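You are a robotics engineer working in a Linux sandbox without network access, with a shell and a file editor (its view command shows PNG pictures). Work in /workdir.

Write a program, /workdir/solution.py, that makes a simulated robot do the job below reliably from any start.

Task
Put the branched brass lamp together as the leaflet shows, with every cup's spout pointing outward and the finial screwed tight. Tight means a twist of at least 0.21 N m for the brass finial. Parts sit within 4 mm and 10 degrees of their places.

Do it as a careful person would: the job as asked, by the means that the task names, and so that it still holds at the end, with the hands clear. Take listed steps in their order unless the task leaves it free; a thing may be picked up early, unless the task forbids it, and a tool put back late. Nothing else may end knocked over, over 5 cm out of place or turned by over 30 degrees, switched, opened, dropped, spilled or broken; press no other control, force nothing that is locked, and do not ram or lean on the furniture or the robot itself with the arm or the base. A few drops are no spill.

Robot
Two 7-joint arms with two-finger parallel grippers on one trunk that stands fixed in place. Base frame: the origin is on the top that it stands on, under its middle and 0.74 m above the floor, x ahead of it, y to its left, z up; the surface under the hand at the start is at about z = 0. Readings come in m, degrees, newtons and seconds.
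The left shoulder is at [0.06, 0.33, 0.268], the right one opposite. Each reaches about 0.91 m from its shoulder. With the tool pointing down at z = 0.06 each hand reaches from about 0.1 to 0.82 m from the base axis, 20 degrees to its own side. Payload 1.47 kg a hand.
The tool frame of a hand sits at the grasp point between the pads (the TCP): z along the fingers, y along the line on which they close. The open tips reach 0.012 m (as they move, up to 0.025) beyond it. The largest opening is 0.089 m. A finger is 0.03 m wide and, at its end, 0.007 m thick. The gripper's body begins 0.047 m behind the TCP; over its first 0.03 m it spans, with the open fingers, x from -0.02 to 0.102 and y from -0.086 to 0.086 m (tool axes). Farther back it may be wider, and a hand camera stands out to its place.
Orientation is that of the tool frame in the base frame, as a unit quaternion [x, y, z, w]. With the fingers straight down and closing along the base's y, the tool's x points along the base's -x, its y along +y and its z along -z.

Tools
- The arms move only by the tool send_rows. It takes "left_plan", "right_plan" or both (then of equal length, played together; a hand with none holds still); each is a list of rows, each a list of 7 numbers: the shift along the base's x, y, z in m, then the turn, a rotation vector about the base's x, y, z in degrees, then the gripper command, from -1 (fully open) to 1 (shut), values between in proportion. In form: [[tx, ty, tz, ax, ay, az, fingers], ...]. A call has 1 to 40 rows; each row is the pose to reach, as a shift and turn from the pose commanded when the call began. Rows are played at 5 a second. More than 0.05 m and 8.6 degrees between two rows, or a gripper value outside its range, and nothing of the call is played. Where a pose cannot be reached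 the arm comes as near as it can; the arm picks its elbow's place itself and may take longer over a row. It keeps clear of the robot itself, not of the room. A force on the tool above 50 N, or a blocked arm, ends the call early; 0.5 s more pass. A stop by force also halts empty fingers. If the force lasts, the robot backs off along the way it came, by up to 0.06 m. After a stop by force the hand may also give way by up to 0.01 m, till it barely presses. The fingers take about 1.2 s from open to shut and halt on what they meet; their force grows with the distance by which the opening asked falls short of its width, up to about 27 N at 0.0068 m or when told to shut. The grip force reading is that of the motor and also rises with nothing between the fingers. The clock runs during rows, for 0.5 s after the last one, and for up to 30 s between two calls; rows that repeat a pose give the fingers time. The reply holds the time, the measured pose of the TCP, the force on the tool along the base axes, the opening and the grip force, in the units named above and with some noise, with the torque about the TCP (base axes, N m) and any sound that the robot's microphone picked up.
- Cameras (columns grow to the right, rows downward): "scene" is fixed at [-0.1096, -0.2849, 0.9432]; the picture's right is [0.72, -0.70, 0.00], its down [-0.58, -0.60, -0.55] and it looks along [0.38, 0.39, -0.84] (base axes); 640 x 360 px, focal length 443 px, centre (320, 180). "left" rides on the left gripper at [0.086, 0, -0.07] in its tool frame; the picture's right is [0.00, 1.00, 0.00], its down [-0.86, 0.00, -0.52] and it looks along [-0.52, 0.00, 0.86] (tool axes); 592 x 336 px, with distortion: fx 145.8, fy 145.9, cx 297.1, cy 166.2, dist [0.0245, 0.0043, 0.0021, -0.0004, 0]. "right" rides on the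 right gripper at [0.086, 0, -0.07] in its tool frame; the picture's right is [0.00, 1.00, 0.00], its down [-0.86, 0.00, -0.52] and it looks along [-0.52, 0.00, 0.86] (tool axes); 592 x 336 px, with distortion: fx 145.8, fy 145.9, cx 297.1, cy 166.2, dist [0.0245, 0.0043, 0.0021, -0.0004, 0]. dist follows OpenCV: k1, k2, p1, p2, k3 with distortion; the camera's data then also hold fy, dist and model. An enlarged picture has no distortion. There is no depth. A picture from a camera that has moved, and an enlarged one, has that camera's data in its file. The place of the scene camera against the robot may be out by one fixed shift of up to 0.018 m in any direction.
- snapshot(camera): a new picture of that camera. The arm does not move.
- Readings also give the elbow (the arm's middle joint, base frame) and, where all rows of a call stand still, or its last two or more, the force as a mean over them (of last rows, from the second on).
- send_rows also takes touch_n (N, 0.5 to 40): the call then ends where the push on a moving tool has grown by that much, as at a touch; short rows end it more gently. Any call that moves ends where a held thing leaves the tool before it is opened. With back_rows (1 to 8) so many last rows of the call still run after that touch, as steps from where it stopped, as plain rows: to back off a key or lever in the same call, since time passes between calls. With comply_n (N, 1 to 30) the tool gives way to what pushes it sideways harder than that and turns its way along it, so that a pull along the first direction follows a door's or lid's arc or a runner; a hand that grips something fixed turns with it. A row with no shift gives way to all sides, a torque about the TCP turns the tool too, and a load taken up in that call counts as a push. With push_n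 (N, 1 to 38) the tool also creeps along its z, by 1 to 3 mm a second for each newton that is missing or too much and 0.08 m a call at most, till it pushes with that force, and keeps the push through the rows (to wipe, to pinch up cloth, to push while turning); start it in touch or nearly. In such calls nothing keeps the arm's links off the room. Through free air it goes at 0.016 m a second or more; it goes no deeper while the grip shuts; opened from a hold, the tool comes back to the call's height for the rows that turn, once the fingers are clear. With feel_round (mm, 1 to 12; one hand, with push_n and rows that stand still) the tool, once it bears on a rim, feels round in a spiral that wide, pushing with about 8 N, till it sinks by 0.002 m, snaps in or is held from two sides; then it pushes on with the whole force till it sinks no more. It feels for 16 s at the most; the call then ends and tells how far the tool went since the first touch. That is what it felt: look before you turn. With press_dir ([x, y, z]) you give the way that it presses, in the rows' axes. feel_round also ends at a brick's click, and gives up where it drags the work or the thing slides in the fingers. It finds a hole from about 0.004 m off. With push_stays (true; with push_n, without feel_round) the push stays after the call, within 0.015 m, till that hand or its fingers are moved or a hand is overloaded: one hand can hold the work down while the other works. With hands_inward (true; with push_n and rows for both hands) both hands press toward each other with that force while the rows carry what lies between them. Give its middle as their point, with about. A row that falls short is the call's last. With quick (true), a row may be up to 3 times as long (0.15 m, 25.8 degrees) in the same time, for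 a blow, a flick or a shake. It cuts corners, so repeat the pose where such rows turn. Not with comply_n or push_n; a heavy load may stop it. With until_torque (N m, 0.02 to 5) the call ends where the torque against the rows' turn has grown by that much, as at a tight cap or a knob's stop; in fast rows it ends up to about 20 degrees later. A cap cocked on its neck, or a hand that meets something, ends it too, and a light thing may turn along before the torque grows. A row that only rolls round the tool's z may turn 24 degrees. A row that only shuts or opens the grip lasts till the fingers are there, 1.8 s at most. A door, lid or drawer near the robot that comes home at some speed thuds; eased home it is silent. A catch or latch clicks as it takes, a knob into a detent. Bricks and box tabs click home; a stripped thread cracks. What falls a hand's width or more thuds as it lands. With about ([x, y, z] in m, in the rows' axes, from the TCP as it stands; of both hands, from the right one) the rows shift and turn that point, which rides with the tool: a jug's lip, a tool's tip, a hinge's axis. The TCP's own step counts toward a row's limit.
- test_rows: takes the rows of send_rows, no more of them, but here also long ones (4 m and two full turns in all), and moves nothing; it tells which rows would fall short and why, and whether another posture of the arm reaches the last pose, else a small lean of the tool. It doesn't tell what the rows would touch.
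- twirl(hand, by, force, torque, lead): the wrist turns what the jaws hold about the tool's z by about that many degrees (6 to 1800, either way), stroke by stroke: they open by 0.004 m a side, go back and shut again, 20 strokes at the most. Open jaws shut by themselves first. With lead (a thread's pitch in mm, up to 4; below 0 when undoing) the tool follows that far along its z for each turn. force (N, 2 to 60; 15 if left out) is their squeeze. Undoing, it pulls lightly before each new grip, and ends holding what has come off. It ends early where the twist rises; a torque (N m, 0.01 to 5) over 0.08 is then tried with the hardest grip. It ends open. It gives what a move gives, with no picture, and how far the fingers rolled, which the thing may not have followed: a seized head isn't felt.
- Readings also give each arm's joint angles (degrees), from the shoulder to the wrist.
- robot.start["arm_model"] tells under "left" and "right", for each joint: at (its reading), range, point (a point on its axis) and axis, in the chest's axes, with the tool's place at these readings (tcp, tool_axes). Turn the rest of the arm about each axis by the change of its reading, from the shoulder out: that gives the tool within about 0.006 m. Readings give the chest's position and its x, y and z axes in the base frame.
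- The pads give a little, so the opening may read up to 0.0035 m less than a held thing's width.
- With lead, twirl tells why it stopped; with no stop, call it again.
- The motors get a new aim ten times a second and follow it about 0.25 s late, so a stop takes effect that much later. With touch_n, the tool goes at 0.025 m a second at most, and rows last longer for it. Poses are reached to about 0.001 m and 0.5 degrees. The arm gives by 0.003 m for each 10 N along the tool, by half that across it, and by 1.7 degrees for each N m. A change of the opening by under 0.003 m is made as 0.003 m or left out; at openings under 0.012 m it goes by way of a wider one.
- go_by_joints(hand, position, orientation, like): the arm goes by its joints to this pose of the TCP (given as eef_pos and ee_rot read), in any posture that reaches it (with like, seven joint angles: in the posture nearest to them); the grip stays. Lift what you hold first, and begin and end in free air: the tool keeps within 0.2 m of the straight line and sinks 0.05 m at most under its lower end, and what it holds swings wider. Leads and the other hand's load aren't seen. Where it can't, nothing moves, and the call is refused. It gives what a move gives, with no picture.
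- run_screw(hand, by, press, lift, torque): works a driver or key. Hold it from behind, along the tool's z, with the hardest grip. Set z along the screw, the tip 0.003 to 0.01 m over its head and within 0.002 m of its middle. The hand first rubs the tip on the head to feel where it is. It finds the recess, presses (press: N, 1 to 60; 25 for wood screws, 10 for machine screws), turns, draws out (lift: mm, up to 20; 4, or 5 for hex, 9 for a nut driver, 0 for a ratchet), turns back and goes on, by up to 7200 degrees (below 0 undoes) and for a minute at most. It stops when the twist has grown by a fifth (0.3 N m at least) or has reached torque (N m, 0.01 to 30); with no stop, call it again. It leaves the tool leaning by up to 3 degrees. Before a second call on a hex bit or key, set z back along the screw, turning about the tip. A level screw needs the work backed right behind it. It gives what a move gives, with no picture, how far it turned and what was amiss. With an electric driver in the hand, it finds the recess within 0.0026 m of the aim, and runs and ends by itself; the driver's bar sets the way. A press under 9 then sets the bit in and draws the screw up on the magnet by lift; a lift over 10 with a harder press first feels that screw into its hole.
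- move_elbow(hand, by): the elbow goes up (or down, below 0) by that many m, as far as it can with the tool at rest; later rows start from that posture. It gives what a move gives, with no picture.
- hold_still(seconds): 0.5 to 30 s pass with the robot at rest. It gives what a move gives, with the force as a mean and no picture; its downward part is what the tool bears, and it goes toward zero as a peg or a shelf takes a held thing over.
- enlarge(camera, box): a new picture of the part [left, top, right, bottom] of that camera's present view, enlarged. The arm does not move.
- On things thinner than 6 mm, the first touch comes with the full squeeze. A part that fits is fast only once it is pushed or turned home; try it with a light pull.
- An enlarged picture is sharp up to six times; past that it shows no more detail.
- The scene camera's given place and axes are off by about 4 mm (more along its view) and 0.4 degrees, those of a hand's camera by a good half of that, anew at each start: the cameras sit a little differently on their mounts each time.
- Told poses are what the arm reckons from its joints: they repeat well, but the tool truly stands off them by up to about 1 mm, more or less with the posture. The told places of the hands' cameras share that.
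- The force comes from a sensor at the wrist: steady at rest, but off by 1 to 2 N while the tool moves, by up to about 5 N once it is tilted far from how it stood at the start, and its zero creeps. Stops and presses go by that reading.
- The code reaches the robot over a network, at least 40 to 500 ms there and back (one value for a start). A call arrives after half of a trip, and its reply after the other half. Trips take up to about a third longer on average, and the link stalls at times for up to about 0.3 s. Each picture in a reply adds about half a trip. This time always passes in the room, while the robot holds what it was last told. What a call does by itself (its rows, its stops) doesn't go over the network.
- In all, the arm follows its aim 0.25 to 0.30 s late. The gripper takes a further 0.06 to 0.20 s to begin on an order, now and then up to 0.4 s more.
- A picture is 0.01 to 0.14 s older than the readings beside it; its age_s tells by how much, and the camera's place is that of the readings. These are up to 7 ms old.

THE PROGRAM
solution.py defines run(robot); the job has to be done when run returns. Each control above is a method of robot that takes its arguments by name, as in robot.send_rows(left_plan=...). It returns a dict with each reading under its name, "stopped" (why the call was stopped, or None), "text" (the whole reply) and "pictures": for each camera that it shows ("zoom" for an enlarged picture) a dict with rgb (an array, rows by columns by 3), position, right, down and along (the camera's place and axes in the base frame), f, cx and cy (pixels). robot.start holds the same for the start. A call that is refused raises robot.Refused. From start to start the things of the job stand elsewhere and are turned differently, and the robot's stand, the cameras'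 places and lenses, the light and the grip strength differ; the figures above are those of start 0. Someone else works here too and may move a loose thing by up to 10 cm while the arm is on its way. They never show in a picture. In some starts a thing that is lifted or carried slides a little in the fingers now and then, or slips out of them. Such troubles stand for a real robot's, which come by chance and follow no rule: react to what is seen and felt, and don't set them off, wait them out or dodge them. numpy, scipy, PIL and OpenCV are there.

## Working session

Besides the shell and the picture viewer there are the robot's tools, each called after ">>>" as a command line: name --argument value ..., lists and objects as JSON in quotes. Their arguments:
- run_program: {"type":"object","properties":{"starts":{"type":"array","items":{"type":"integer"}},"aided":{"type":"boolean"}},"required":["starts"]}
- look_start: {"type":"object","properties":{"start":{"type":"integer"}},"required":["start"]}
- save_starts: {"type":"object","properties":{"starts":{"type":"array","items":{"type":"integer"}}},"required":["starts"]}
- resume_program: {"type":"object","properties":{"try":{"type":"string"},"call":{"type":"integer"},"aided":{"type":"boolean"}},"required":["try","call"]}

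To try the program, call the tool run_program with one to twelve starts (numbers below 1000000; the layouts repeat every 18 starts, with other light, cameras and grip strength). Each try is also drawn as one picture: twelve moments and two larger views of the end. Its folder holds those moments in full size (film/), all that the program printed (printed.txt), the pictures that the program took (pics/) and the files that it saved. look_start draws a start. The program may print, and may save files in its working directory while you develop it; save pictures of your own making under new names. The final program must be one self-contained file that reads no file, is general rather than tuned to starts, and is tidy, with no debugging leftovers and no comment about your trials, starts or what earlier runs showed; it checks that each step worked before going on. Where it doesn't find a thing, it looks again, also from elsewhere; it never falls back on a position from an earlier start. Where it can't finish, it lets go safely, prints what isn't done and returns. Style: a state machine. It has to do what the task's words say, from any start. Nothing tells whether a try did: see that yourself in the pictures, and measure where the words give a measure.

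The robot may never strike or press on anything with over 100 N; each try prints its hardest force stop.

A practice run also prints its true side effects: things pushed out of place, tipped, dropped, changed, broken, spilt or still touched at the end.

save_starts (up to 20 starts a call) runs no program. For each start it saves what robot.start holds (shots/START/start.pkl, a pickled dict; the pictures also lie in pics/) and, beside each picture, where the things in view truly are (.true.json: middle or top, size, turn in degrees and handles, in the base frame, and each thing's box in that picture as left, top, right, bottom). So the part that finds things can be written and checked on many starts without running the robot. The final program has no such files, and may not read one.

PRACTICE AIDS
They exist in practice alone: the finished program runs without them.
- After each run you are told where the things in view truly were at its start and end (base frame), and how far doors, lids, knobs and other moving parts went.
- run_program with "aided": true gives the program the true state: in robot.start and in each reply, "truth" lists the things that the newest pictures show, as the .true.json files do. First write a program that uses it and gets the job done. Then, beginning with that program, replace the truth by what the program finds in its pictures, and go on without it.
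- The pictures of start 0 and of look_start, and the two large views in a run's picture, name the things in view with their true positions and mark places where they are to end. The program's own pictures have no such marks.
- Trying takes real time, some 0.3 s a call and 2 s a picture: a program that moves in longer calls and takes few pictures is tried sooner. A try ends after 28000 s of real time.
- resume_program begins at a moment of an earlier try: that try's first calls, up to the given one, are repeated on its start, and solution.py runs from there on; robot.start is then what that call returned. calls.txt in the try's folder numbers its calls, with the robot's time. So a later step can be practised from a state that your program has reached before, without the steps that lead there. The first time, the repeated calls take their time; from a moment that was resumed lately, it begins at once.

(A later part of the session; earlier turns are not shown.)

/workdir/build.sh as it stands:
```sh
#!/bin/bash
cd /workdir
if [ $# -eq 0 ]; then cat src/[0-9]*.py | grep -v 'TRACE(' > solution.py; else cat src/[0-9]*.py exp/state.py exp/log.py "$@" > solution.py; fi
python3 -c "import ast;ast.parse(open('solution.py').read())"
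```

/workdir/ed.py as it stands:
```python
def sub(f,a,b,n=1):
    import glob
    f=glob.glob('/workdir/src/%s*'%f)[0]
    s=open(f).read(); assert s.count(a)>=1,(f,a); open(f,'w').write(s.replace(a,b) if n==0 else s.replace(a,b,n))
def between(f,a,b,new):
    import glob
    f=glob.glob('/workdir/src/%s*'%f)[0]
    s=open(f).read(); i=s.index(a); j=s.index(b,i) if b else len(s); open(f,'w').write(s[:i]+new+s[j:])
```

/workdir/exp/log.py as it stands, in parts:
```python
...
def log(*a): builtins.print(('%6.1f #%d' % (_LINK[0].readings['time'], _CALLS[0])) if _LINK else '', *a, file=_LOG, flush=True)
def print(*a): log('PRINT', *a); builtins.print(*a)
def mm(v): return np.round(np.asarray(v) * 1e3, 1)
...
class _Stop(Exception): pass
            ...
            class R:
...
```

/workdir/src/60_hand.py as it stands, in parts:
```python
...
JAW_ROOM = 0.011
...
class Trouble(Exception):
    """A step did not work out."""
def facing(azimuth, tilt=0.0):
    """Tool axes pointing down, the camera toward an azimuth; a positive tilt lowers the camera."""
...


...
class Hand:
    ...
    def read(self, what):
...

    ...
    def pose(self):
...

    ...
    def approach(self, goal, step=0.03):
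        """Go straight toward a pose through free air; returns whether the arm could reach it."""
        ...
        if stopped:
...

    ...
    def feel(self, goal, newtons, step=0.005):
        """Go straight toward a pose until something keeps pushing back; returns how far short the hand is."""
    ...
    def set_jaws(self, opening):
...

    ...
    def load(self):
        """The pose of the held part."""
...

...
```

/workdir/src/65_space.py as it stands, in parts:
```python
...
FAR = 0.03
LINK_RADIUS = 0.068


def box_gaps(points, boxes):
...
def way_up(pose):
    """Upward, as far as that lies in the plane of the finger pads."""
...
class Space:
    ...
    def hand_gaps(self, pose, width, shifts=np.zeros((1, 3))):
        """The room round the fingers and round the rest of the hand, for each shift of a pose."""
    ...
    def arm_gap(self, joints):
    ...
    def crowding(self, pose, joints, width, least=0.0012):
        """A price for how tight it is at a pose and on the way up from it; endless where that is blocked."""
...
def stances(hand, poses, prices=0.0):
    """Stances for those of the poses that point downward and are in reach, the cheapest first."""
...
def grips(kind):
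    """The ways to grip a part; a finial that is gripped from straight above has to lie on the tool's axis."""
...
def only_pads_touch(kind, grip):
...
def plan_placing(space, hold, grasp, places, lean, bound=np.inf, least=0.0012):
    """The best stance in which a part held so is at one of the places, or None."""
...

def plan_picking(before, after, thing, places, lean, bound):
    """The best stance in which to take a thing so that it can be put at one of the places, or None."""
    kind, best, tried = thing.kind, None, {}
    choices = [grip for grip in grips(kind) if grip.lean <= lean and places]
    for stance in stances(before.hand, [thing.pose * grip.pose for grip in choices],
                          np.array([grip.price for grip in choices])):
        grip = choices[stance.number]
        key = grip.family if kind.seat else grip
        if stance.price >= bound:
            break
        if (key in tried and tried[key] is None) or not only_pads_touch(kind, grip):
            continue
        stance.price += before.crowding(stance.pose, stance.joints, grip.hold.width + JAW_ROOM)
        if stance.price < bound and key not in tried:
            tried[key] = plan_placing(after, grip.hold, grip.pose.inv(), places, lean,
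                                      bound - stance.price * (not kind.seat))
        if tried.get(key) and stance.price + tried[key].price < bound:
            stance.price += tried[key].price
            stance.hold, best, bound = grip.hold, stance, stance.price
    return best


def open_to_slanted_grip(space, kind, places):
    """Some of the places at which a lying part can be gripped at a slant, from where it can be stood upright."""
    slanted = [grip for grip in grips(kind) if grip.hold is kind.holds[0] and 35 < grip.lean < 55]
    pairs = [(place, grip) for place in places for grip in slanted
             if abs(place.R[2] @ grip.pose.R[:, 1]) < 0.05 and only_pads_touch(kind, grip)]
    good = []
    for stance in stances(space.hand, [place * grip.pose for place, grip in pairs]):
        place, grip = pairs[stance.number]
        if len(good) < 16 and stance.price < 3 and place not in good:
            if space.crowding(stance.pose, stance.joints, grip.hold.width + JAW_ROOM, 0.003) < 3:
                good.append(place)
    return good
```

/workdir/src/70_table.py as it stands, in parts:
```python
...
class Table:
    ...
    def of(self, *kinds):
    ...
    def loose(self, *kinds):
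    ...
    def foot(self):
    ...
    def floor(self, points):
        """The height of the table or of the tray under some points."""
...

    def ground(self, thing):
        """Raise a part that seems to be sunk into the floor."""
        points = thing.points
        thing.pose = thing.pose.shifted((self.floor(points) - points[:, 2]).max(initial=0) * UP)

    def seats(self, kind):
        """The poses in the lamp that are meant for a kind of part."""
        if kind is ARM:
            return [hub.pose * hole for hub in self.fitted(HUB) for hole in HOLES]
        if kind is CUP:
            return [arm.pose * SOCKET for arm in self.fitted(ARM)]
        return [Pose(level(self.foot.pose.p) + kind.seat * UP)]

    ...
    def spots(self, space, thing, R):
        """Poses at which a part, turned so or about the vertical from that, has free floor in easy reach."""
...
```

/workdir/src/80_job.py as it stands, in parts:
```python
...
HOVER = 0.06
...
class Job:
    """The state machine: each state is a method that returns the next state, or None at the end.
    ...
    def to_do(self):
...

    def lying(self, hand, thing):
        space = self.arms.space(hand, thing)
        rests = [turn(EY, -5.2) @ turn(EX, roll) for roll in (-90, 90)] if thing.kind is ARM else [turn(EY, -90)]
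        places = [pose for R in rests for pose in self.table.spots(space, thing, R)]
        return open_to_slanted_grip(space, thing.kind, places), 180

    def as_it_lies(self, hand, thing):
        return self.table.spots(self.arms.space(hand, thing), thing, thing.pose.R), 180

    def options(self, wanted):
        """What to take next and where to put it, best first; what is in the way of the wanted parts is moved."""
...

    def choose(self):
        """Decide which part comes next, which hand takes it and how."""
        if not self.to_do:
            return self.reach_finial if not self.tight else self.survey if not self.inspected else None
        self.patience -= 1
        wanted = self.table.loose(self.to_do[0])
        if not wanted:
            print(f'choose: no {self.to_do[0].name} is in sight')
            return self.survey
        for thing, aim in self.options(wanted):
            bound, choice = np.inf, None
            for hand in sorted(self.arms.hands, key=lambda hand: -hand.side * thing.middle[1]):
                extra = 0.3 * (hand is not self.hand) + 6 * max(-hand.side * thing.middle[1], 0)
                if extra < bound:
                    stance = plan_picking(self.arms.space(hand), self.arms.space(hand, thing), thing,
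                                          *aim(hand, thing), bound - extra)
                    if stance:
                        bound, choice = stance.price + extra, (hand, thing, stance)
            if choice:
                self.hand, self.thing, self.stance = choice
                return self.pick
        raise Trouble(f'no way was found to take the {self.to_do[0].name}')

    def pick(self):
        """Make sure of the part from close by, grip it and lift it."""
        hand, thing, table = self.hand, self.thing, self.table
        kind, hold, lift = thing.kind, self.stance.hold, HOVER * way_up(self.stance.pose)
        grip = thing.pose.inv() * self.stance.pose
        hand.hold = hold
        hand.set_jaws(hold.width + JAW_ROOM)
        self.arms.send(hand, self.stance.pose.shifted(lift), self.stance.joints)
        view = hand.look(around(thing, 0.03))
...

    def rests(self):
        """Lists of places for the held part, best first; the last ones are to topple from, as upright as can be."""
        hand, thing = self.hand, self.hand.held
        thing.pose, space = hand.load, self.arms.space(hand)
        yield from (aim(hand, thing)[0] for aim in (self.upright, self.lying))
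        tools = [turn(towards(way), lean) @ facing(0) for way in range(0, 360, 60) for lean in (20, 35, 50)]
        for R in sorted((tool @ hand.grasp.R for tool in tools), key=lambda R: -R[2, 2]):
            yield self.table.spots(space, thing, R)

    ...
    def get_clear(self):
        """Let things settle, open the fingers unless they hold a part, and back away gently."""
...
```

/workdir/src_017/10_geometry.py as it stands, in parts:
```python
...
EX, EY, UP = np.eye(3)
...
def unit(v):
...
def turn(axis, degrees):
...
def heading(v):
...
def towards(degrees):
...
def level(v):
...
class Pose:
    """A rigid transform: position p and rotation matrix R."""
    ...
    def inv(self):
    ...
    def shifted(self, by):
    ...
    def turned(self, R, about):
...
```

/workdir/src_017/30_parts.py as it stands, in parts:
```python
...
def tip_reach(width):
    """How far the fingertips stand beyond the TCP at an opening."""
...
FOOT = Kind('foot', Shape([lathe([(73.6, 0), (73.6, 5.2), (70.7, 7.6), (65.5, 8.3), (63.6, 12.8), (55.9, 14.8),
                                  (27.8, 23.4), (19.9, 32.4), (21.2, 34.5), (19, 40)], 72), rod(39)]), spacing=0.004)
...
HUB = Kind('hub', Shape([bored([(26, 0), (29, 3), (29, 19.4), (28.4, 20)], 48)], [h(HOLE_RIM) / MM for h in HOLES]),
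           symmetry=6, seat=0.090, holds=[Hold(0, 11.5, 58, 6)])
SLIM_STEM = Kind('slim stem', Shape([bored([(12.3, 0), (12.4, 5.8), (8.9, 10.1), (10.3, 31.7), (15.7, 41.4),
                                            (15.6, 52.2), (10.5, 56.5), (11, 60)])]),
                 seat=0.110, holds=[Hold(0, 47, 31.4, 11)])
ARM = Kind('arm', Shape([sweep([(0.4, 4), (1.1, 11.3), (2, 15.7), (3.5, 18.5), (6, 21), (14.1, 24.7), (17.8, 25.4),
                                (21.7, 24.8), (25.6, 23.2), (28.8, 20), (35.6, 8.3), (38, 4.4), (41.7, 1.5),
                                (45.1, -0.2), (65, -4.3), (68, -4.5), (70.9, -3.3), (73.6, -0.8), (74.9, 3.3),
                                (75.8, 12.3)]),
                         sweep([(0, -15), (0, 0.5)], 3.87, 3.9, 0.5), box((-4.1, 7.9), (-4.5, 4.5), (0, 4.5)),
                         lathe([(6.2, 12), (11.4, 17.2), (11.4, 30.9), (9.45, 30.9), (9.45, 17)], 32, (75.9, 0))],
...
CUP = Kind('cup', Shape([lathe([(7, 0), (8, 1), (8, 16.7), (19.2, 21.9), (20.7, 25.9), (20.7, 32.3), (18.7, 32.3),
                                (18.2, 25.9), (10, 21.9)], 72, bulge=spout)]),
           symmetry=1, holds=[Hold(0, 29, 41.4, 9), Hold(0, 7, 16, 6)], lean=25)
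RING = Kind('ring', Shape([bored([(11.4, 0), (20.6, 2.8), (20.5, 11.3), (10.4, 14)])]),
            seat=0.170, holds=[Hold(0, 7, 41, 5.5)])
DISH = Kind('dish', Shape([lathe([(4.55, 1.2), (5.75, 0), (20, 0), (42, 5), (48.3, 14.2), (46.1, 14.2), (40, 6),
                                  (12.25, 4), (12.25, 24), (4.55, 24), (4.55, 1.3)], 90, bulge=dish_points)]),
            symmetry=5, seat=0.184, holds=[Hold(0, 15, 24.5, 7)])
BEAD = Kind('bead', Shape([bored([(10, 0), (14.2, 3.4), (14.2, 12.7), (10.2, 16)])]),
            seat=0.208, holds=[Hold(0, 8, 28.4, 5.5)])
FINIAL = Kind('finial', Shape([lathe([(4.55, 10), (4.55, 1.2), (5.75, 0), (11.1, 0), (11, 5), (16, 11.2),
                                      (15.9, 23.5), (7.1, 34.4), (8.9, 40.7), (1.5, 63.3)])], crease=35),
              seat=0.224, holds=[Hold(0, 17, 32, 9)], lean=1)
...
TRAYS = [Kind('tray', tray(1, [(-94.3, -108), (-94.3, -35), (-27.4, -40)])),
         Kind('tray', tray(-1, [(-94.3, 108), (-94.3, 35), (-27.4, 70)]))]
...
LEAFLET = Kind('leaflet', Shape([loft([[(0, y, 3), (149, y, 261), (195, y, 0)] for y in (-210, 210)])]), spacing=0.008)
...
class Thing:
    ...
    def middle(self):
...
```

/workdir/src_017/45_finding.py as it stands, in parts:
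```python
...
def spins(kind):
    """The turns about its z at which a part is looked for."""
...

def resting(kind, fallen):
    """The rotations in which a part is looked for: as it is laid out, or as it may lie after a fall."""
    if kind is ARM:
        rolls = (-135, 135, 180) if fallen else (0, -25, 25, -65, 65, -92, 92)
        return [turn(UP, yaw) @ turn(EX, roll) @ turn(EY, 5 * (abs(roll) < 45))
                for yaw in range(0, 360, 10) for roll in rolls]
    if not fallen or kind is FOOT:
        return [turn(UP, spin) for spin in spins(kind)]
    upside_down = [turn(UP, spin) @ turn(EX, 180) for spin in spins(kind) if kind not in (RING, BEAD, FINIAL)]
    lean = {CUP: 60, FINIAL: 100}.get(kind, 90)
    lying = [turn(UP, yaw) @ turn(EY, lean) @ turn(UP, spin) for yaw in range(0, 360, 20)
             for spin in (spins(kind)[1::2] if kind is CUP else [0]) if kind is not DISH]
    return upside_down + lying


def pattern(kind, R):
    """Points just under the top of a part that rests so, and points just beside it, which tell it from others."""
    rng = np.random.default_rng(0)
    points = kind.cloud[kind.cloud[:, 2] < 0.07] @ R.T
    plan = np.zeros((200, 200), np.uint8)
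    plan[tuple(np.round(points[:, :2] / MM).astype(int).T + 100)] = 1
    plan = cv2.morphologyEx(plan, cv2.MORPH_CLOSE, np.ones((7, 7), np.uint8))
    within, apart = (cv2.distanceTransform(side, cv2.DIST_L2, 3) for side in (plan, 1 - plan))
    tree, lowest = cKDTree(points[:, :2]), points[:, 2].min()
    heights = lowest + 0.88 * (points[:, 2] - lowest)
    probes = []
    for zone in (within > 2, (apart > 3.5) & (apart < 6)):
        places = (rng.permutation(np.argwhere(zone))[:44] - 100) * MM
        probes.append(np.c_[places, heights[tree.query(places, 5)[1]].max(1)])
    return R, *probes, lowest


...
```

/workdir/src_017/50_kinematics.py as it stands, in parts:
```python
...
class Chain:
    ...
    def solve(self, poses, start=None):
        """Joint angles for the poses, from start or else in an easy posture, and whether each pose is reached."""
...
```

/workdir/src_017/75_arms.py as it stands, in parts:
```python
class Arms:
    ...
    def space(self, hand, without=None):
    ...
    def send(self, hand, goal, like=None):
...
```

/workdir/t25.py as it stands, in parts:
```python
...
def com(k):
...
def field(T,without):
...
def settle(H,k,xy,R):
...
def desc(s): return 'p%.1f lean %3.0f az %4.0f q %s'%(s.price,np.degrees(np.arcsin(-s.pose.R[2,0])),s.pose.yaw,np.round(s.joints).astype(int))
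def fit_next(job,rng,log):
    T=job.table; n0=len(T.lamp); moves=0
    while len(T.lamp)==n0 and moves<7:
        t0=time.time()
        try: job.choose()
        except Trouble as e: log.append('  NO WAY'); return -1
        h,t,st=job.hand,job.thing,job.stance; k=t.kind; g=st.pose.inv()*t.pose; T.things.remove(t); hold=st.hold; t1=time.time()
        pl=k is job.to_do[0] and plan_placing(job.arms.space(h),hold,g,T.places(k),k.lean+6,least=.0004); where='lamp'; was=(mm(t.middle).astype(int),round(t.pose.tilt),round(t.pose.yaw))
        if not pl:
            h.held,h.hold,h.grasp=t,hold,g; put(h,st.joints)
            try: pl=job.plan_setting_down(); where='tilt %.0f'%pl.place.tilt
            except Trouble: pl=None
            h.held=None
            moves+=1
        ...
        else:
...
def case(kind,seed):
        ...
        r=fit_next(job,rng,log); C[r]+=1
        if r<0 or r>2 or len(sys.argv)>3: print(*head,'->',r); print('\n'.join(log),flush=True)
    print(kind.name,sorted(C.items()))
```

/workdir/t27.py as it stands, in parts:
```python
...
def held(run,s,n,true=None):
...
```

```bash
cd /workdir; (OMP_NUM_THREADS=1 python3 t25.py cup 'range(40,90)' > o1.txt 2>&1 &) ; OMP_NUM_THREADS=1 python3 t26.py cup '[4,16,27,11]'
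```

```text
4 [310.3 152.7  18.2] 61 spout up 0.84
  left [((0, 'body'), 334), ((0, 'fingers'), 532), ((0, 'pads'), 336), ((0, 'wayup'), 6), ((1, 'body'), 2), ((1, 'fingers'), 143), ((1, 'pads'), 1033)]
  right [((0, 'body'), 279), ((0, 'fingers'), 394), ((0, 'pads'), 255), ((0, 'wayup'), 6), ((1, 'body'), 2), ((1, 'fingers'), 168), ((1, 'pads'), 832)]
16 [300.3 368.4  16.7] 62 spout up -0.46
  left [((0, 'fingers'), 526), ((0, 'pads'), 246), ((1, 'fingers'), 200), ((1, 'pads'), 667)]
  right [((0, 'fingers'), 306), ((0, 'pads'), 356), ((1, 'fingers'), 31), ((1, 'pads'), 587)]
27 [155.5 383.9  15.7] 62 spout up 0.24
  left [((0, 'arm'), 2), ((0, 'body'), 2), ((0, 'fingers'), 278), ((0, 'pads'), 447), ((1, 'fingers'), 68), ((1, 'pads'), 610)]
  right [((0, 'body'), 34), ((0, 'fingers'), 297), ((0, 'pads'), 330), ((1, 'body'), 2), ((1, 'fingers'), 57), ((1, 'pads'), 578)]
11 [290.6 232.   24.3] 80 spout up 0.3
  left [((0, 'fingers'), 254), ((0, 'pads'), 469), ((1, 'body'), 49), ((1, 'fingers'), 205), ((1, 'pads'), 532)]
  right [((0, 'fingers'), 254), ((0, 'pads'), 492), ((1, 'body'), 64), ((1, 'fingers'), 120), ((1, 'pads'), 580)]
```

View /workdir/m0.png

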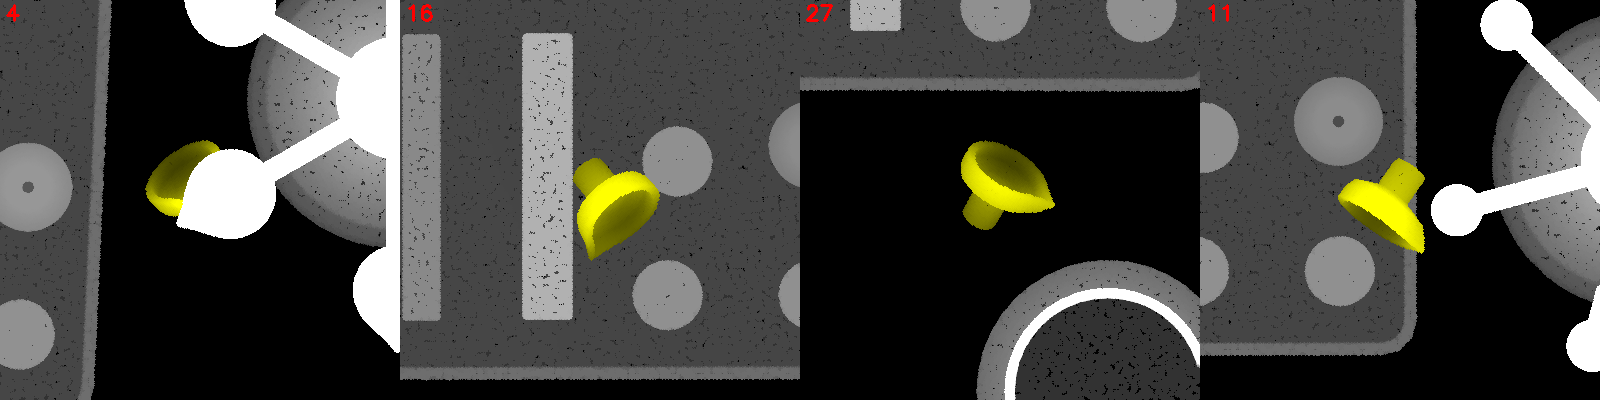

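```bash
cd /workdir; for k in 'slim stem' 'thick stem' hub ring; do OMP_NUM_THREADS=1 timeout 280 python3 t25.py "$k" 'range(0,14)' 2>&1 | cut -c1-200; done > o2.txt; cat o2.txt; grep -E 'seed|NO|^cup' o1.txt | cut -c1-200
```

```text
seed 5 [376 506  20] tilt 85 yaw -135 -> 6
  slim stem  left   5.5s [376 506  20] 85 -135 p3.1 lean   5 az  -45 q [-28   0  -1 156 -21  20 -55] h0 [-11.   -0.   19.7] -> tilt 48 [518 453  14] p1.6 lean  42 az  132 q [-39  39   6 101  38  76  6
  slim stem  left   5.2s [518 453  14] 85 40 p1.4 lean   5 az  131 q [-15  20   2 130   6  26 112] h0 [ 8.   0.  13.7] -> tilt 48 [516 423  14] p0.8 lean  42 az  132 q [-34  35   6 106  41  73  67]
  slim stem  left   4.1s [516 423  14] 85 36 p0.9 lean   5 az  131 q [-13  20   2 129   9  30 112] h0 [ 0.   0.  13.7] -> tilt 48 [507 452  14] p1.1 lean  42 az  132 q [-38  37   6 104  38  75  65]
  slim stem  left   5.2s [507 452  14] 85 26 p1.4 lean  -5 az  -48 q [-16  18   2 133   7  25 -69] h0 [-0.  -0.  13.7] -> tilt 48 [517 423  14] p1.0 lean -42 az  -48 q [ -34   36    6  106   41   73 -
  slim stem  left   4.5s [517 423  14] 85 -118 p1.3 lean   5 az  130 q [-12  18   2 132   7  25 114] h0 [ 0.  -0.  13.7] -> tilt 48 [506 453  15] p1.1 lean  42 az  132 q [-38  37   6 104  38  75  65]
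  slim stem  left   4.4s [506 453  15] 85 -134 p0.8 lean   5 az  -49 q [-13  21  -1 125  -4  39 -59] h0 [ 8.   0.  13.7] -> tilt 40 [558 523  14] p1.7 lean -42 az -102 q [ -46   35    8  108   54   61
  slim stem  left   0.4s [558 523  14] 86 -176 p3.5 lean -35 az   74 q [ -8  22  -8 128 -81  23 132] h0 [-8.   0.  18.1] -> lamp  p0.8 lean  50 az  -30 q [ 39  11   0 120   7  99   7]
slim stem [(0, 12), (1, 1), (6, 1)]
thick stem [(0, 11), (1, 3)]
seed 0 [386 331  14] tilt 179 yaw 67 -> 3
  hub        left   8.1s [386 331  14] 179 67 p1.5 lean  10 az  -38 q [  3   3  -1 150  -9  35 -27] h0 [ 0.  -0.  17.7] -> tilt 121 [522 433  10] p2.7 lean -42 az   18 q [  6  18  -4 138 -95  42 119]
  hub        left   5.7s [522 433  10] 180 131 p0.7 lean   0 az   11 q [-13  21   0 128   1  31  -3] h0 [-0.  -0.  15.3] -> tilt 160 [523 334  10] p0.8 lean  17 az   92 q [-10  26   3 117  19  51  69]
  hub        left   5.3s [523 334  10] 179 -149 p7.2 lean  40 az -149 q [   3   16    0  140 -118   23  -33] h0 [ 8.  -0.  15.3] -> tilt 90 [523 414  29] p1.3 lean -50 az  -90 q [ -35   38    6  105  
  hub        left   0.6s [523 414  29] 89 63 p2.8 lean -39 az   91 q [ 10  23  -6 124 -51  51 135] h0 [-8.   0.  15.3] -> lamp  p0.8 lean  50 az  -15 q [ 40  26   1 109  19  92  18]
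seed 2 [376 305  14] tilt 179 yaw 168 -> 5
  hub        left   7.8s [376 305  14] 179 168 p1.4 lean  11 az  -42 q [  7   1  -1 153 -11  35 -26] h0 [ 8.   0.  15.3] -> tilt 151 [522 414  10] p0.5 lean -17 az  -58 q [-22  23   4 122  25  44 -98]
  hub        left   5.9s [522 414  10] 179 151 p0.7 lean  -1 az   31 q [-10  20   0 129  -2  30  22] h0 [-0.   0.  15.3] -> tilt 160 [522 335  10] p0.8 lean  17 az   28 q [-10  26   3 117  19  51   9]
  hub        left   6.1s [522 335  10] 179 150 p0.7 lean   9 az   30 q [ -3  22   1 123   5  43  24] h0 [ 8.   0.  15.3] -> tilt 151 [523 435  10] p0.5 lean -17 az  -58 q [ -25   24    4  120   24   4
  hub        left   6.0s [523 435  10] 179 60 p0.6 lean   0 az   15 q [-13  21   0 127  -1  32   3] h0 [-0.  -0.  15.3] -> tilt 160 [523 405  10] p0.8 lean  17 az   92 q [-18  28   3 113  16  54  64]
  hub        left   5.3s [523 405  10] 179 135 p6.2 lean -51 az  -60 q [ -34   27    6  128   70   52 -147] h0 [-8.   0.  15.3] -> tilt 90 [523 373  29] p2.5 lean  38 az   48 q [-26  36   5 105  33  6
  hub        left   0.5s [523 373  29] 90 -37 p3.5 lean -39 az   71 q [   5   14   -3  141 -103   29  163] h0 [-0.  -0.  15.3] -> lamp  p0.8 lean  50 az  -15 q [ 40  25   1 110  19  92  19]
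hub [(0, 11), (1, 1), (3, 1), (5, 1)]
seed 0 [193 238  18] tilt 34 yaw -137 -> -1
  NO WAY
seed 4 [324 250  11] tilt 179 yaw -89 -> -2
  ring       left  10.4s [324 250  11] 179 -89 p2.4 lean  19 az   31 q [ 10  -2   0 156  18  43  26] h0 [11.   0.  21.3] -> tilt 141 [562 429   7] p1.8 lean -17 az  -58 q [-24  29   4 112  23  48 -97]
  NO PLACE
seed 7 [349 156  19] tilt 123 yaw 74 -> -1
  NO WAY
seed 9 [287 257  21] tilt 137 yaw 21 -> -2
  ring       left   7.7s [287 257  21] 137 21 p1.5 lean   2 az  -92 q [ 17 -11   0 164   2  40 -77] h0 [-0.  -0.  18.3] -> tilt 122 [522 413   7] p0.2 lean  17 az   92 q [-19  27   3 113  15  55  63]
  NO PLACE
seed 11 [346 259  11] tilt 179 yaw 27 -> -2
  ring       left  13.6s [346 259  11] 179 27 p2.7 lean  20 az   72 q [  5  -4   0 159  35  35  47] h0 [11.  -0.  21.3] -> tilt 141 [562 444   7] p1.7 lean -17 az  -58 q [-25  30   4 110  22  49 -97]
  NO PLACE
seed 12 [282 242  20] tilt 142 yaw 155 -> -2
  ring       left  17.2s [282 242  20] 142 155 p3.1 lean  14 az  -18 q [ 10 -10  -1 163  21  46 -24] h0 [11.   0.  21.3] -> tilt 112 [573 373   7] p2.6 lean  42 az   48 q [-30  40   7 101  43  70  10]
  NO PLACE
ring [(-2, 4), (-1, 2), (0, 5), (1, 3)]
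seed 50 [271 307  27] tilt 149 yaw 6 -> 3
```

```bash
cd /workdir; cat > t20.py <<'E'
from t25 import *
from t22 import why
job,rng=case(SLIM_STEM,5); T=job.table; t=T.loose(SLIM_STEM)[0]; h=job.arms.hands[0]
sp=job.arms.space(h,t)
pl=T.spots(sp,t,turn(EY,-90)); print(len(pl),sorted({tuple(mm(p(t.kind.shape.middle)).round()) for p in pl}))
print([ (k.kind.name,mm(k.pose.p)) for k in T.of(LEAFLET,*TRAYS)])
good=open_to_slanted_grip(sp,SLIM_STEM,pl); print(len(good))
for g in grips(SLIM_STEM):
    if 35<g.lean<55 and abs(pl[0].R[2]@g.pose.R[:,1])<.05:
        r=[]
        for st in stances(h,[p*g.pose for p in pl]):
            r.append((round(st.price,1),round(sp.crowding(st.pose,st.joints,g.hold.width+JAW_ROOM,.003),1),*mm(next(sp.hand_gaps(st.pose,.042)))))
        print(g.family[1:],only_pads_touch(SLIM_STEM,g),[tuple(map(float,x)) for x in sorted(r,key=lambda x:x[0]+x[1])[:2]])
print(plan_picking(job.arms.space(h),sp,t,good,180,np.inf))
E
python3 t20.py | cut -c1-250;  grep -E 'seed|NO|^cup' o1.txt | cut -c1-200
```

```text
60 [(np.float64(508.0), np.float64(503.0), np.float64(16.0)), (np.float64(508.0), np.float64(553.0), np.float64(16.0)), (np.float64(518.0), np.float64(453.0), np.float64(16.0)), (np.float64(558.0), np.float64(413.0), np.float64(16.0)), (np.float64(55
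[('leaflet', array([464., 120.,   0.])), ('tray', array([294.8, 408.3,  -0. ])), ('tray', array([ 290.7, -145.3,   -0. ]))]
16
(0, 1, -50) True []
(0, 1, -50) True [(0.5, inf, -1.7, -29.0), (0.5, inf, -1.7, -39.6)]
(0, 1, -40) True []
(0, 1, -40) True [(0.8, inf, -2.3, -40.1), (0.8, inf, -2.3, -19.5)]
(0, 1, 40) True [(1.2, inf, -2.3, -21.0), (1.3, inf, -2.3, 12.7)]
(0, 1, 40) True []
(0, 1, 50) True [(0.9, inf, -1.7, -19.3), (0.9, inf, -1.7, 15.4)]
(0, 1, 50) True []
(0, 0.6, -50) True []
(0, 0.6, -50) True [(0.5, inf, 1.7, -30.9), (0.5, inf, 1.7, -38.2)]
(0, 0.6, -40) True []
(0, 0.6, -40) True [(0.8, inf, 0.6, -40.3), (0.8, inf, 0.6, -16.6)]
(0, 0.6, 40) True [(1.2, inf, 0.6, -24.8), (1.3, inf, 0.6, 8.3)]
(0, 0.6, 40) True []
(0, 0.6, 50) True [(0.9, inf, 1.7, -19.3), (0.9, inf, 1.7, 15.4)]
(0, 0.6, 50) True []
(0.008, 1, -50) True []
(0.008, 1, -50) True [(0.5, 0.9, 3.5, 8.9), (0.5, 0.9, 3.5, 8.9)]
(0.008, 1, -40) True []
(0.008, 1, -40) True [(0.8, inf, 3.9, -36.2), (0.8, inf, 3.9, -13.3)]
(0.008, 1, 40) True [(1.2, inf, -8.4, -24.1), (1.3, inf, -8.4, 12.7)]
(0.008, 1, 40) True []
(0.008, 1, 50) True [(0.9, inf, -6.8, -20.2), (0.9, inf, -6.8, 10.1)]
(0.008, 1, 50) True []
(0.008, 0.6, -50) True []
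(0.008, 0.6, -50) True [(0.5, 0.2, 6.9, 12.3), (0.5, 0.2, 6.9, 12.3)]
(0.008, 0.6, -40) True []
(0.008, 0.6, -40) True [(0.8, inf, 6.7, -38.4), (0.8, inf, 6.7, -10.5)]
(0.008, 0.6, 40) True [(1.2, inf, -5.6, -24.8), (1.3, inf, -5.6, 8.3)]
(0.008, 0.6, 40) True []
(0.008, 0.6, 50) True [(0.9, inf, -3.4, -22.1), (0.9, inf, -3.4, 10.1)]
(0.008, 0.6, 50) True []
(-0.008, 1, -50) True []
(-0.008, 1, -50) True [(0.5, inf, -6.8, -32.0), (0.5, inf, -6.8, -39.1)]
(-0.008, 1, -40) True []
(-0.008, 1, -40) True [(0.8, inf, -8.4, -43.3), (0.8, inf, -8.4, -25.6)]
(-0.008, 1, 40) True [(1.3, 0.2, 3.9, 27.8), (1.3, 0.2, 3.9, 27.8)]
(-0.008, 1, 40) True []
(-0.008, 1, 50) True [(0.9, 0.3, 3.5, 30.0), (0.9, 0.3, 3.5, 28.6)]
(-0.008, 1, 50) True []
(-0.008, 0.6, -50) True []
(-0.008, 0.6, -50) True [(0.5, inf, -3.4, -33.8), (0.5, inf, -3.4, -39.6)]
(-0.008, 0.6, -40) True []
(-0.008, 0.6, -40) True [(0.8, inf, -5.6, -43.8), (0.8, inf, -5.6, -22.8)]
(-0.008, 0.6, 40) True [(1.2, 0.0, 6.7, 30.0), (1.3, 0.0, 6.7, 30.0)]
(-0.008, 0.6, 40) True []
(-0.008, 0.6, 50) True [(0.9, 0.0, 6.9, 30.0), (0.9, 0.0, 6.9, 28.6)]
(-0.008, 0.6, 50) True []
(0.011, 0.45, -50) True []
(0.011, 0.45, -50) True [(0.5, 0.0, 10.0, 15.5), (0.5, 0.0, 10.0, 15.5)]
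(0.011, 0.45, -40) True []
(0.011, 0.45, -40) True [(0.8, inf, 10.0, -37.1), (0.8, inf, 10.0, -9.6)]
(0.011, 0.45, 40) True [(1.2, inf, -6.8, -26.5), (1.3, inf, -6.8, 6.6)]
(0.011, 0.45, 40) True []
(0.011, 0.45, 50) True [(0.9, inf, -4.1, -22.1), (0.9, inf, -4.1, 10.1)]
(0.011, 0.45, 50) True []
(-0.011, 0.45, -50) True []
(-0.011, 0.45, -50) True [(0.5, inf, -4.1, -36.8), (0.5, inf, -4.1, -39.6)]
(-0.011, 0.45, -40) True []
(-0.011, 0.45, -40) True [(0.8, inf, -6.8, -42.8), (0.8, inf, -6.8, -24.0)]
(-0.011, 0.45, 40) True [(1.2, 0.0, 10.0, 30.0), (1.3, 0.0, 10.0, 28.6)]
(-0.011, 0.45, 40) True []
(-0.011, 0.45, 50) True [(0.9, 0.0, 10.0, 30.0), (0.9, 0.0, 10.0, 28.6)]
(-0.011, 0.45, 50) True []
None
seed 50 [271 307  27] tilt 149 yaw 6 -> 3
```

```bash
cd /workdir; pkill -f t25.py; python3 - <<'E'
from ed import *
between('65','def plan_picking(','def open_to_slanted','''def plan_picking(before, after, thing, places, lean, bound):
    """The best stance in which to take a thing so that it can be put at one of the places, or None."""
    kind, best, tried = thing.kind, None, {}
    any_spin = kind.seat and all(place.tilt < 1 for place in places)
    choices = [grip for grip in grips(kind) if grip.lean <= lean and places]
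    for stance in stances(before.hand, [thing.pose * grip.pose for grip in choices],
                          np.array([grip.price for grip in choices])):
        grip = choices[stance.number]
        key = grip.family if any_spin else grip
        if stance.price >= bound:
            break
        if (key in tried and tried[key] is None) or not only_pads_touch(kind, grip):
            continue
        stance.price += before.crowding(stance.pose, stance.joints, grip.hold.width + JAW_ROOM)
        if stance.price < bound and key not in tried:
            tried[key] = plan_placing(after, grip.hold, grip.pose.inv(), places, lean,
                                      bound - stance.price * (not any_spin))
        if tried.get(key) and stance.price + tried[key].price < bound:
            stance.price += tried[key].price
            stance.hold, best, bound = grip.hold, stance, stance.price
    return best


def plan_pushing(before, after, thing, bound):
    """The best stance from which the shut fingers can push a thing toward more room, or None."""
    points, plan = thing.points, cKDTree(level(after.points[after.points[:, 2] < 0.2]))
    low, top = points[:, 2].min(), points[:, 2].max()
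    pushes = []
    for way in map(towards, range(0, 360, 30)):
        rough = np.mean([after.tree.query(points[::5] + t * PUSH * way)[0].min() < 0.002 for t in (0.3, 0.6, 1)])
        crowded = np.log1p(plan.query_ball_point(level(thing.middle) + PUSH * way, 0.07, return_length=True))
        for z in (0.6 * top + 0.4 * low, top - 0.005):
            beside = points[(points[:, 2] > z) & (np.abs((points - thing.middle) @ np.cross(UP, way)) < 0.015)]
            if len(beside):
                tip = Pose(level(thing.middle + (((beside - thing.middle) @ way).min() - RUN_UP) * way) + z * UP)
                pushes += [(tip * Pose(R=facing(azimuth, lean)) * Pose(-tip_reach(0) * UP), way, 3 * rough + crowded)
                           for azimuth in range(0, 360, 30) for lean in (0, -25, 25, -45, 45)]
    best = None
    for stance in stances(before.hand, [push[0] for push in pushes], np.array([push[2] for push in pushes])):
        if stance.price >= bound:
            break
        stance.price += before.crowding(stance.pose, stance.joints, 0, 0.003)
        end = stance.pose.shifted((RUN_UP + PUSH) * pushes[stance.number][1])
        if stance.price < bound and all(min(next(after.hand_gaps(pose, 0))) > 0.003 for pose in between(stance.pose, end, 6)):
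            joints, reached = before.hand.chain.solve([end], [stance.joints])
            if reached[0] and after.arm_gap(joints) > 0.005:
                stance.place, best, bound = end, stance, stance.price
    return best


''')
sub('65',"LINK_RADIUS = 0.068\n","LINK_RADIUS = 0.068\nRUN_UP, PUSH = 0.02, 0.035\n")
between('70','    def ground(self, thing):','    def seats(','''    def ground(self, thing):
        """Raise a part that seems to be sunk into the floor; one that is alike both ways up counts as right way up."""
        if thing.kind in (RING, BEAD) and thing.pose.tilt > 90:
            thing.pose = thing.pose.turned(turn(thing.pose.R[:, 0], 180), thing.middle)
        points = thing.points
        thing.pose = thing.pose.shifted((self.floor(points) - points[:, 2]).max(initial=0) * UP)

''')
between('80','    def lying(self, hand, thing):','    def as_it_lies','''    def lying(self, hand, thing):
        space, roll = self.arms.space(hand, thing), 15 * round(heading(thing.pose.R[2]) / 15)
        rests = [turn(EY, -90) @ turn(UP, spin) for spin in ((0, -30, 30) if thing.kind is CUP else [-roll])]
        if thing.kind is ARM:
            rests = [turn(EY, -5.2) @ turn(EX, side) for side in (-90, 90)]
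        return [place for R in rests
                for place in open_to_slanted_grip(space, thing.kind, self.table.spots(space, thing, R))], 180

''')
between('80','    def choose(self):','    def pick(self):','''    def best_plan(self, thing, aim=None):
        """Settle on the hand and stance to take a thing for an aim, or else to push it; returns whether there is one."""
        bound = np.inf
        for hand in sorted(self.arms.hands, key=lambda hand: -hand.side * thing.middle[1]):
            extra = 0.3 * (hand is not self.hand) + 6 * max(-hand.side * thing.middle[1], 0)
            if extra < bound:
                scene = self.arms.space(hand), self.arms.space(hand, thing), thing
                stance = plan_picking(*scene, *aim(hand, thing), bound - extra) if aim else plan_pushing(*scene, bound - extra)
                if stance:
                    bound, choice = stance.price + extra, (hand, thing, stance)
        if bound < np.inf:
            self.hand, self.thing, self.stance = choice
        return bound < np.inf

    def choose(self):
        """Decide which part comes next, which hand takes it and how."""
        if not self.to_do:
            return self.reach_finial if not self.tight else self.survey if not self.inspected else None
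        self.patience -= 1
        wanted = self.table.loose(self.to_do[0])
        if not wanted:
            print(f'choose: no {self.to_do[0].name} is in sight')
            return self.survey
        if any(self.best_plan(thing, aim) for thing, aim in self.options(wanted)):
            return self.pick
        if any(self.best_plan(thing) for thing in wanted):
            return self.push
        raise Trouble(f'no way was found to take the {self.to_do[0].name}')

''')
sub('80','''    def rests(self):''','''    def push(self):
        """Push a part that offers no grip to where it has more room."""
        hand, start, end = self.hand, self.stance.pose, self.stance.place
        hand.hold = None
        hand.set_jaws(0)
        self.arms.send(hand, start.shifted(HOVER * way_up(start)), self.stance.joints)
        if hand.feel(start, 4) < 0.004:
            hand.feel(end, 5)
        hand.failed.append(start)
        hand.feel(Pose([*start.p[:2], hand.pose.p[2]], start.R), 5)
        self.get_clear()
        return self.survey

    def rests(self):''')
sub('80','''        tools = [turn(towards(way), lean) @ facing(0) for way in range(0, 360, 60) for lean in (20, 35, 50)]
        for R in sorted((tool @ hand.grasp.R for tool in tools), key=lambda R: -R[2, 2]):
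''','''        tools = [turn(towards(way), lean) @ facing(0) for way in range(0, 360, 45) for lean in (20, 35, 50)]
        for R in sorted((tool @ hand.grasp.R for tool in [*tools, facing(0), hand.pose.R]), key=lambda R: -R[2, 2]):
''')
between('45','def resting(','def pattern(','''def resting(kind, fallen):
    """The rotations in which a part is looked for: as it is laid out, or as it may lie after a fall."""
    if kind is ARM:
        rolls = (-135, 135, 180) if fallen else (0, -25, 25, -65, 65, -92, 92)
        return [turn(UP, yaw) @ turn(EX, roll) @ turn(EY, 5 * (abs(roll) < 45))
                for yaw in range(0, 360, 10) for roll in rolls]
    if not fallen or kind is FOOT:
        return [turn(UP, spin) for spin in spins(kind)]
    upside_down = [turn(UP, spin) @ turn(EX, 180) for spin in spins(kind) if kind not in (RING, BEAD, FINIAL)]
    leans = {CUP: (25, 60, 90, 145), FINIAL: (75, 100), DISH: (18,), HUB: (20, 90, 160),
             RING: (25, 55, 90), BEAD: (25, 55, 90)}.get(kind, (65, 90, 115))
    return upside_down + [turn(UP, yaw) @ turn(EY, lean) @ turn(UP, spin) for lean in leans for yaw in range(0, 360, 20)
                          for spin in (spins(kind)[1::2] if kind in (CUP, DISH) else [0])]


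''')
s=open('t25.py').read()
s=s.replace("        try: job.choose()\n","        try: state=job.choose()\n")
s=s.replace("        h,t,st=job.hand,job.thing,job.stance; k=t.kind;","""        if state==job.push:
            h,t,st=job.hand,job.thing,job.stance; d=st.place.p-st.pose.p; was=mm(t.middle).astype(int); moves+=1; h.failed.append(st.pose)
            t.pose=settle(field(T,t),t.kind,t.pose(com(t.kind))[:2]+PUSH*unit(d)[:2],turn(np.cross(UP,d),20)@t.pose.R); T.ground(t)
            log.append('  PUSH %s %s %.0fs %s way %.0f tip %s %s -> %s tilt %.0f'%(t.kind.name,h.name,time.time()-t0,was,heading(d),mm(st.pose(tip_reach(0)*UP)),desc(st),mm(t.middle).astype(int),t.pose.tilt)); continue
        h,t,st=job.hand,job.thing,job.stance; k=t.kind;""")
s=s.replace("if r<0 or r>2 or","if r<0 or r>3 or any('PUSH' in l for l in log) or")
open('t25.py','w').write(s)
E
(OMP_NUM_THREADS=1 python3 t25.py cup '[4,16,27,11,14,31]' v > o1.txt 2>&1 &) ; (OMP_NUM_THREADS=1 python3 t25.py 'slim stem' '[5]' v;  OMP_NUM_THREADS=1 python3 t25.py ring '[0,4,7,9,11,12]' ; OMP_NUM_THREADS=1 python3 t25.py hub '[0,2]' v) 2>&1 | cut -c1-200; sleep 200; cut -c1-200 o1.txt
```

```text
seed 5 [376 506  20] tilt 85 yaw -135 -> 1
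  slim stem  left   3.1s [376 506  20] 85 -135 p2.9 lean  15 az  -44 q [-21   3  -2 151 -36  30 -37] h0 [-11.    0.   19.7] -> tilt 90 [508 552  14] p0.1 lean  10 az  -30 q [-22  26  -2 116 -10  44 -4
  slim stem  left   0.3s [508 552  14] 86 -120 p2.8 lean -36 az  -30 q [ -44   22    7  129   66   34 -127] h0 [-8.   0.  13.7] -> lamp  p0.8 lean  50 az  -30 q [ 39  11   0 121   7  98   7]
slim stem [(1, 1)]
seed 0 [193 238  18] tilt 34 yaw -137 -> 2
  PUSH ring left 19s [193 238  18] way 180 tip [231.5 238.   28.5] p10.7 lean  25 az    0 q [ 20 -11  -1 161  10  54  12] -> [158 237  15] tilt 38
  ring       left  14.3s [158 237  15] 38 -148 p4.3 lean  42 az    0 q [ 24  -2   0 161  13  63  12] h0 [11.   0.  21.3] -> tilt 90 [522 414  20] p0.4 lean -10 az  -90 q [ -17   20    2  125   14   38
  ring       left   0.4s [522 414  20] 89 -179 p2.6 lean  38 az  -80 q [  9  19  -6 133 -69  41 -23] h0 [ 8.   0.  18.3] -> lamp  p1.3 lean -50 az -150 q [  29    1   -1  132   40   83 -141]
seed 7 [349 156  19] tilt 57 yaw 74 -> -1
  PUSH ring left 24s [349 156  19] way -60 tip [338.5 175.5  33.8] p8.6 lean  45 az   60 q [  1  10   2 144  46  60  27] -> [367 126   7] tilt 0
  NO WAY
ring [(-1, 1), (0, 4), (2, 1)]
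seed 0 [386 331  14] tilt 179 yaw 67 -> 1
  hub        left  11.1s [386 331  14] 179 67 p5.1 lean  39 az -113 q [ 21   3  -2 156 -69  43 -32] h0 [11.  -0.  18.6] -> tilt 90 [522 433  29] p1.3 lean -50 az  -90 q [ -38   40    6  102   38   74 
  hub        left   0.4s [522 433  29] 90 -94 p2.0 lean -38 az   77 q [ 10  30  -5 114 -42  61 117] h0 [ 0.  -0.  15.3] -> lamp  p0.8 lean  50 az  -15 q [ 40  25   1 110  19  92  19]
seed 2 [376 305  14] tilt 179 yaw 168 -> 2
  hub        left  17.6s [376 305  14] 179 168 p1.3 lean  11 az  -42 q [  7   1  -1 153 -11  35 -26] h0 [ 8.   0.  15.3] -> tilt 120 [522 414  10] p1.3 lean -50 az  -90 q [ -35   38    6  105   40   7
  hub        left   9.1s [522 414  10] 179 120 p3.4 lean -49 az -105 q [ -31   43    5   96   31   80 -149] h0 [-11.    0.   18.6] -> tilt 90 [532 445  29] p0.6 lean  40 az   90 q [-35  36   6 105  34
  hub        left   0.4s [532 445  29] 91 -1 p1.9 lean -41 az   91 q [  8  25  -6 123 -55  49 136] h0 [-0.   0.  15.3] -> lamp  p0.8 lean  50 az  -15 q [ 40  25   1 110  19  92  19]
hub [(1, 1), (2, 1)]
seed 4 [310 152  18] tilt 61 yaw -177 -> -1
  ring       left  35.8s [316 238  13] 0 0 p2.6 lean  30 az   45 q [  4   2   1 152  30  51  25] h0 [11.   0.  21.3] -> tilt 0 [561 330   7] p0.4 lean  30 az   45 q [-10  40   3  94  17  71  29]
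  PUSH cup left 33s [310 152  18] way -120 tip [329.3 185.5  27.8] p9.0 lean  45 az   60 q [ -1  10   2 146  45  60  25] -> [293 122  18] tilt 62
  NO WAY
seed 16 [300 368  16] tilt 62 yaw 144 -> 1
  PUSH cup left 17s [300 368  16] way -120 tip [312.1 388.8  39.6] p8.6 lean  25 az    0 q [-10   0   0 147  -5  58  -6] -> [281 337  20] tilt 27
  cup        right  2.0s [281 337  20] 27 149 p2.3 lean   0 az    3 q [67 45  4 89 10 29 58] h0 [ 8.   0.  14.7] -> lamp  p0.8 lean  20 az   60 q [ 59   9   0 114   0  77  -1]
seed 27 [155 383  15] tilt 62 yaw -128 -> 1
  PUSH cup left 17s [155 383  15] way 90 tip [155.5 351.4  35.2] p7.3 lean  45 az    0 q [ -5  -5   0 161  -3  68  -2] -> [155 419  17] tilt 62
  cup        left   0.3s [155 419  17] 62 -129 p4.8 lean  42 az  -12 q [-12  -7   1 165 -21  62  -8] h0 [11.   0.  19.7] -> lamp  p0.5 lean -20 az   60 q [ 59   0   0 127 -19  65 130]
seed 11 [290 232  24] tilt 80 yaw -122 -> 3
  ring       left  17.8s [329 262  11] 0 0 p2.9 lean  30 az   30 q [  2   7   1 146  19  55  18] h0 [11.  -0.  21.3] -> tilt 0 [564 394   7] p0.4 lean  30 az   60 q [-19  39   4  96  19  69  33]
  cup        left  16.9s [290 232  24] 80 -122 p4.9 lean  -7 az  -25 q [  1  -6   0 162  50  44 -69] h1 [-11.    0.   22.4] -> tilt 70 [ 133 -135   12] p0.4 lean   0 az  -60 q [ 80  21   0 124   0  34
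  cup        right  1.9s [ 133 -135   12] 61 -157 p3.1 lean -18 az  -37 q [ 75  -2   0 155  -8  55 122] h0 [-11.    0.   19.7] -> tilt 0 [ 363 -454   16] p0.5 lean  40 az  -15 q [-19  28   0 115  -3  
  cup        right  0.4s [ 363 -454   16] 1 -150 p0.6 lean  10 az    0 q [-19   2   0 149  -7  39 -14] h0 [ 0.  -0.  14.7] -> lamp  p0.1 lean  10 az   75 q [ 54   6   0 118  -4  65 -19]
seed 14 [344 331  28] tilt 154 yaw -104 -> 2
  cup        left  22.9s [344 331  28] 154 -104 p0.6 lean  26 az   16 q [ -2   7   0 140   1  59  12] h1 [-0.  -0.  19.1] -> tilt 130 [563 473  16] p0.9 lean  33 az  162 q [-42  39   7 101  45  69  86
  cup        left  15.0s [563 473  16] 179 29 p4.3 lean  39 az   58 q [-29  52   4  73  18  89  28] h1 [-0.   0.  21.5] -> tilt 90 [564 436  18] p1.2 lean -50 az  -90 q [ -37   46    7   91   38   77 
  cup        left   0.4s [564 436  18] 61 138 p2.6 lean  39 az  -74 q [ 11  28  -8 119 -56  47 -30] h0 [ 8.  -0.  14.7] -> lamp  p0.6 lean -20 az   45 q [ 67  -9   1 138 -21  61 125]
seed 31 [271 268  28] tilt 96 yaw -86 -> 1
  cup        left  18.3s [271 268  28] 96 -86 p4.1 lean  16 az    2 q [ 16 -17   0 166   1  48  16] h1 [11.   0.  22.4] -> tilt 90 [192 -16  18] p0.7 lean   9 az -155 q [ 70  25  -1 117  -5  69 -80]
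  cup        left   0.9s [192 -16  18] 62 78 p3.0 lean  39 az -171 q [ 92  23  -3 125 -35  65 -50] h0 [ 8.   0.  18.3] -> lamp  p0.4 lean -20 az   30 q [ 62   0   0 128 -25  55 107]
cup [(-1, 1), (1, 3), (2, 1), (3, 1)]
```

```bash
cd /workdir; python3 - <<'E'
from ed import *
sub('65','''    points, plan = thing.points, cKDTree(level(after.points[after.points[:, 2] < 0.2]))
    low, top = points[:, 2].min(), points[:, 2].max()
''','''    def cramped(place):
        return np.exp(-np.linalg.norm(level(after.points - place), axis=1) / 0.03).sum()

    points = thing.points
    low, top = points[:, 2].min(), points[:, 2].max()
''')
sub('65','''        crowded = np.log1p(plan.query_ball_point(level(thing.middle) + PUSH * way, 0.07, return_length=True))
''','''        price = 3 * rough + 6 * cramped(thing.middle + PUSH * way) / cramped(thing.middle)
''')
sub('65',"way, 3 * rough + crowded)","way, price)")
E
cat > exp/e9.py <<'E'


_carry = Job.carry
_DROPPED = []
_RNG = []
def carry(self):
    hand = self.hand
    if not _RNG: _RNG.append(np.random.default_rng(int(1e4 * self.table.foot.pose.p[0]) + SEED))
    rng, n = _RNG[0], len(self.table.lamp)
    if n not in _DROPPED and hand.pose.p[2] < 0.16:
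        _DROPPED.append(n)
        if rng.random() < SHARE.get(hand.held.kind, 1):
            up = rng.choice([0, rng.uniform(0.03, 0.2)])
            if up: hand.approach(hand.pose.shifted(up * UP))
            log('DROP', hand.held.kind.name, mm(hand.load.p))
            name = hand.held.kind.name
            hand.held = None
            hand.set_jaws(hand.width + 0.006)
            raise Trouble('dropped the ' + name)
    return _carry(self)
Job.carry = carry
SEED = 0
SHARE = {ARM: 0.7}
E
./build.sh exp/e9.py;  (OMP_NUM_THREADS=1 python3 t25.py cup '[4,16,27]' v > o1.txt 2>&1 ; OMP_NUM_THREADS=1 python3 t25.py ring '[0,7]' v >> o1.txt 2>&1 &) > /dev/null 2>&1 &
```

```text
(no output)
```

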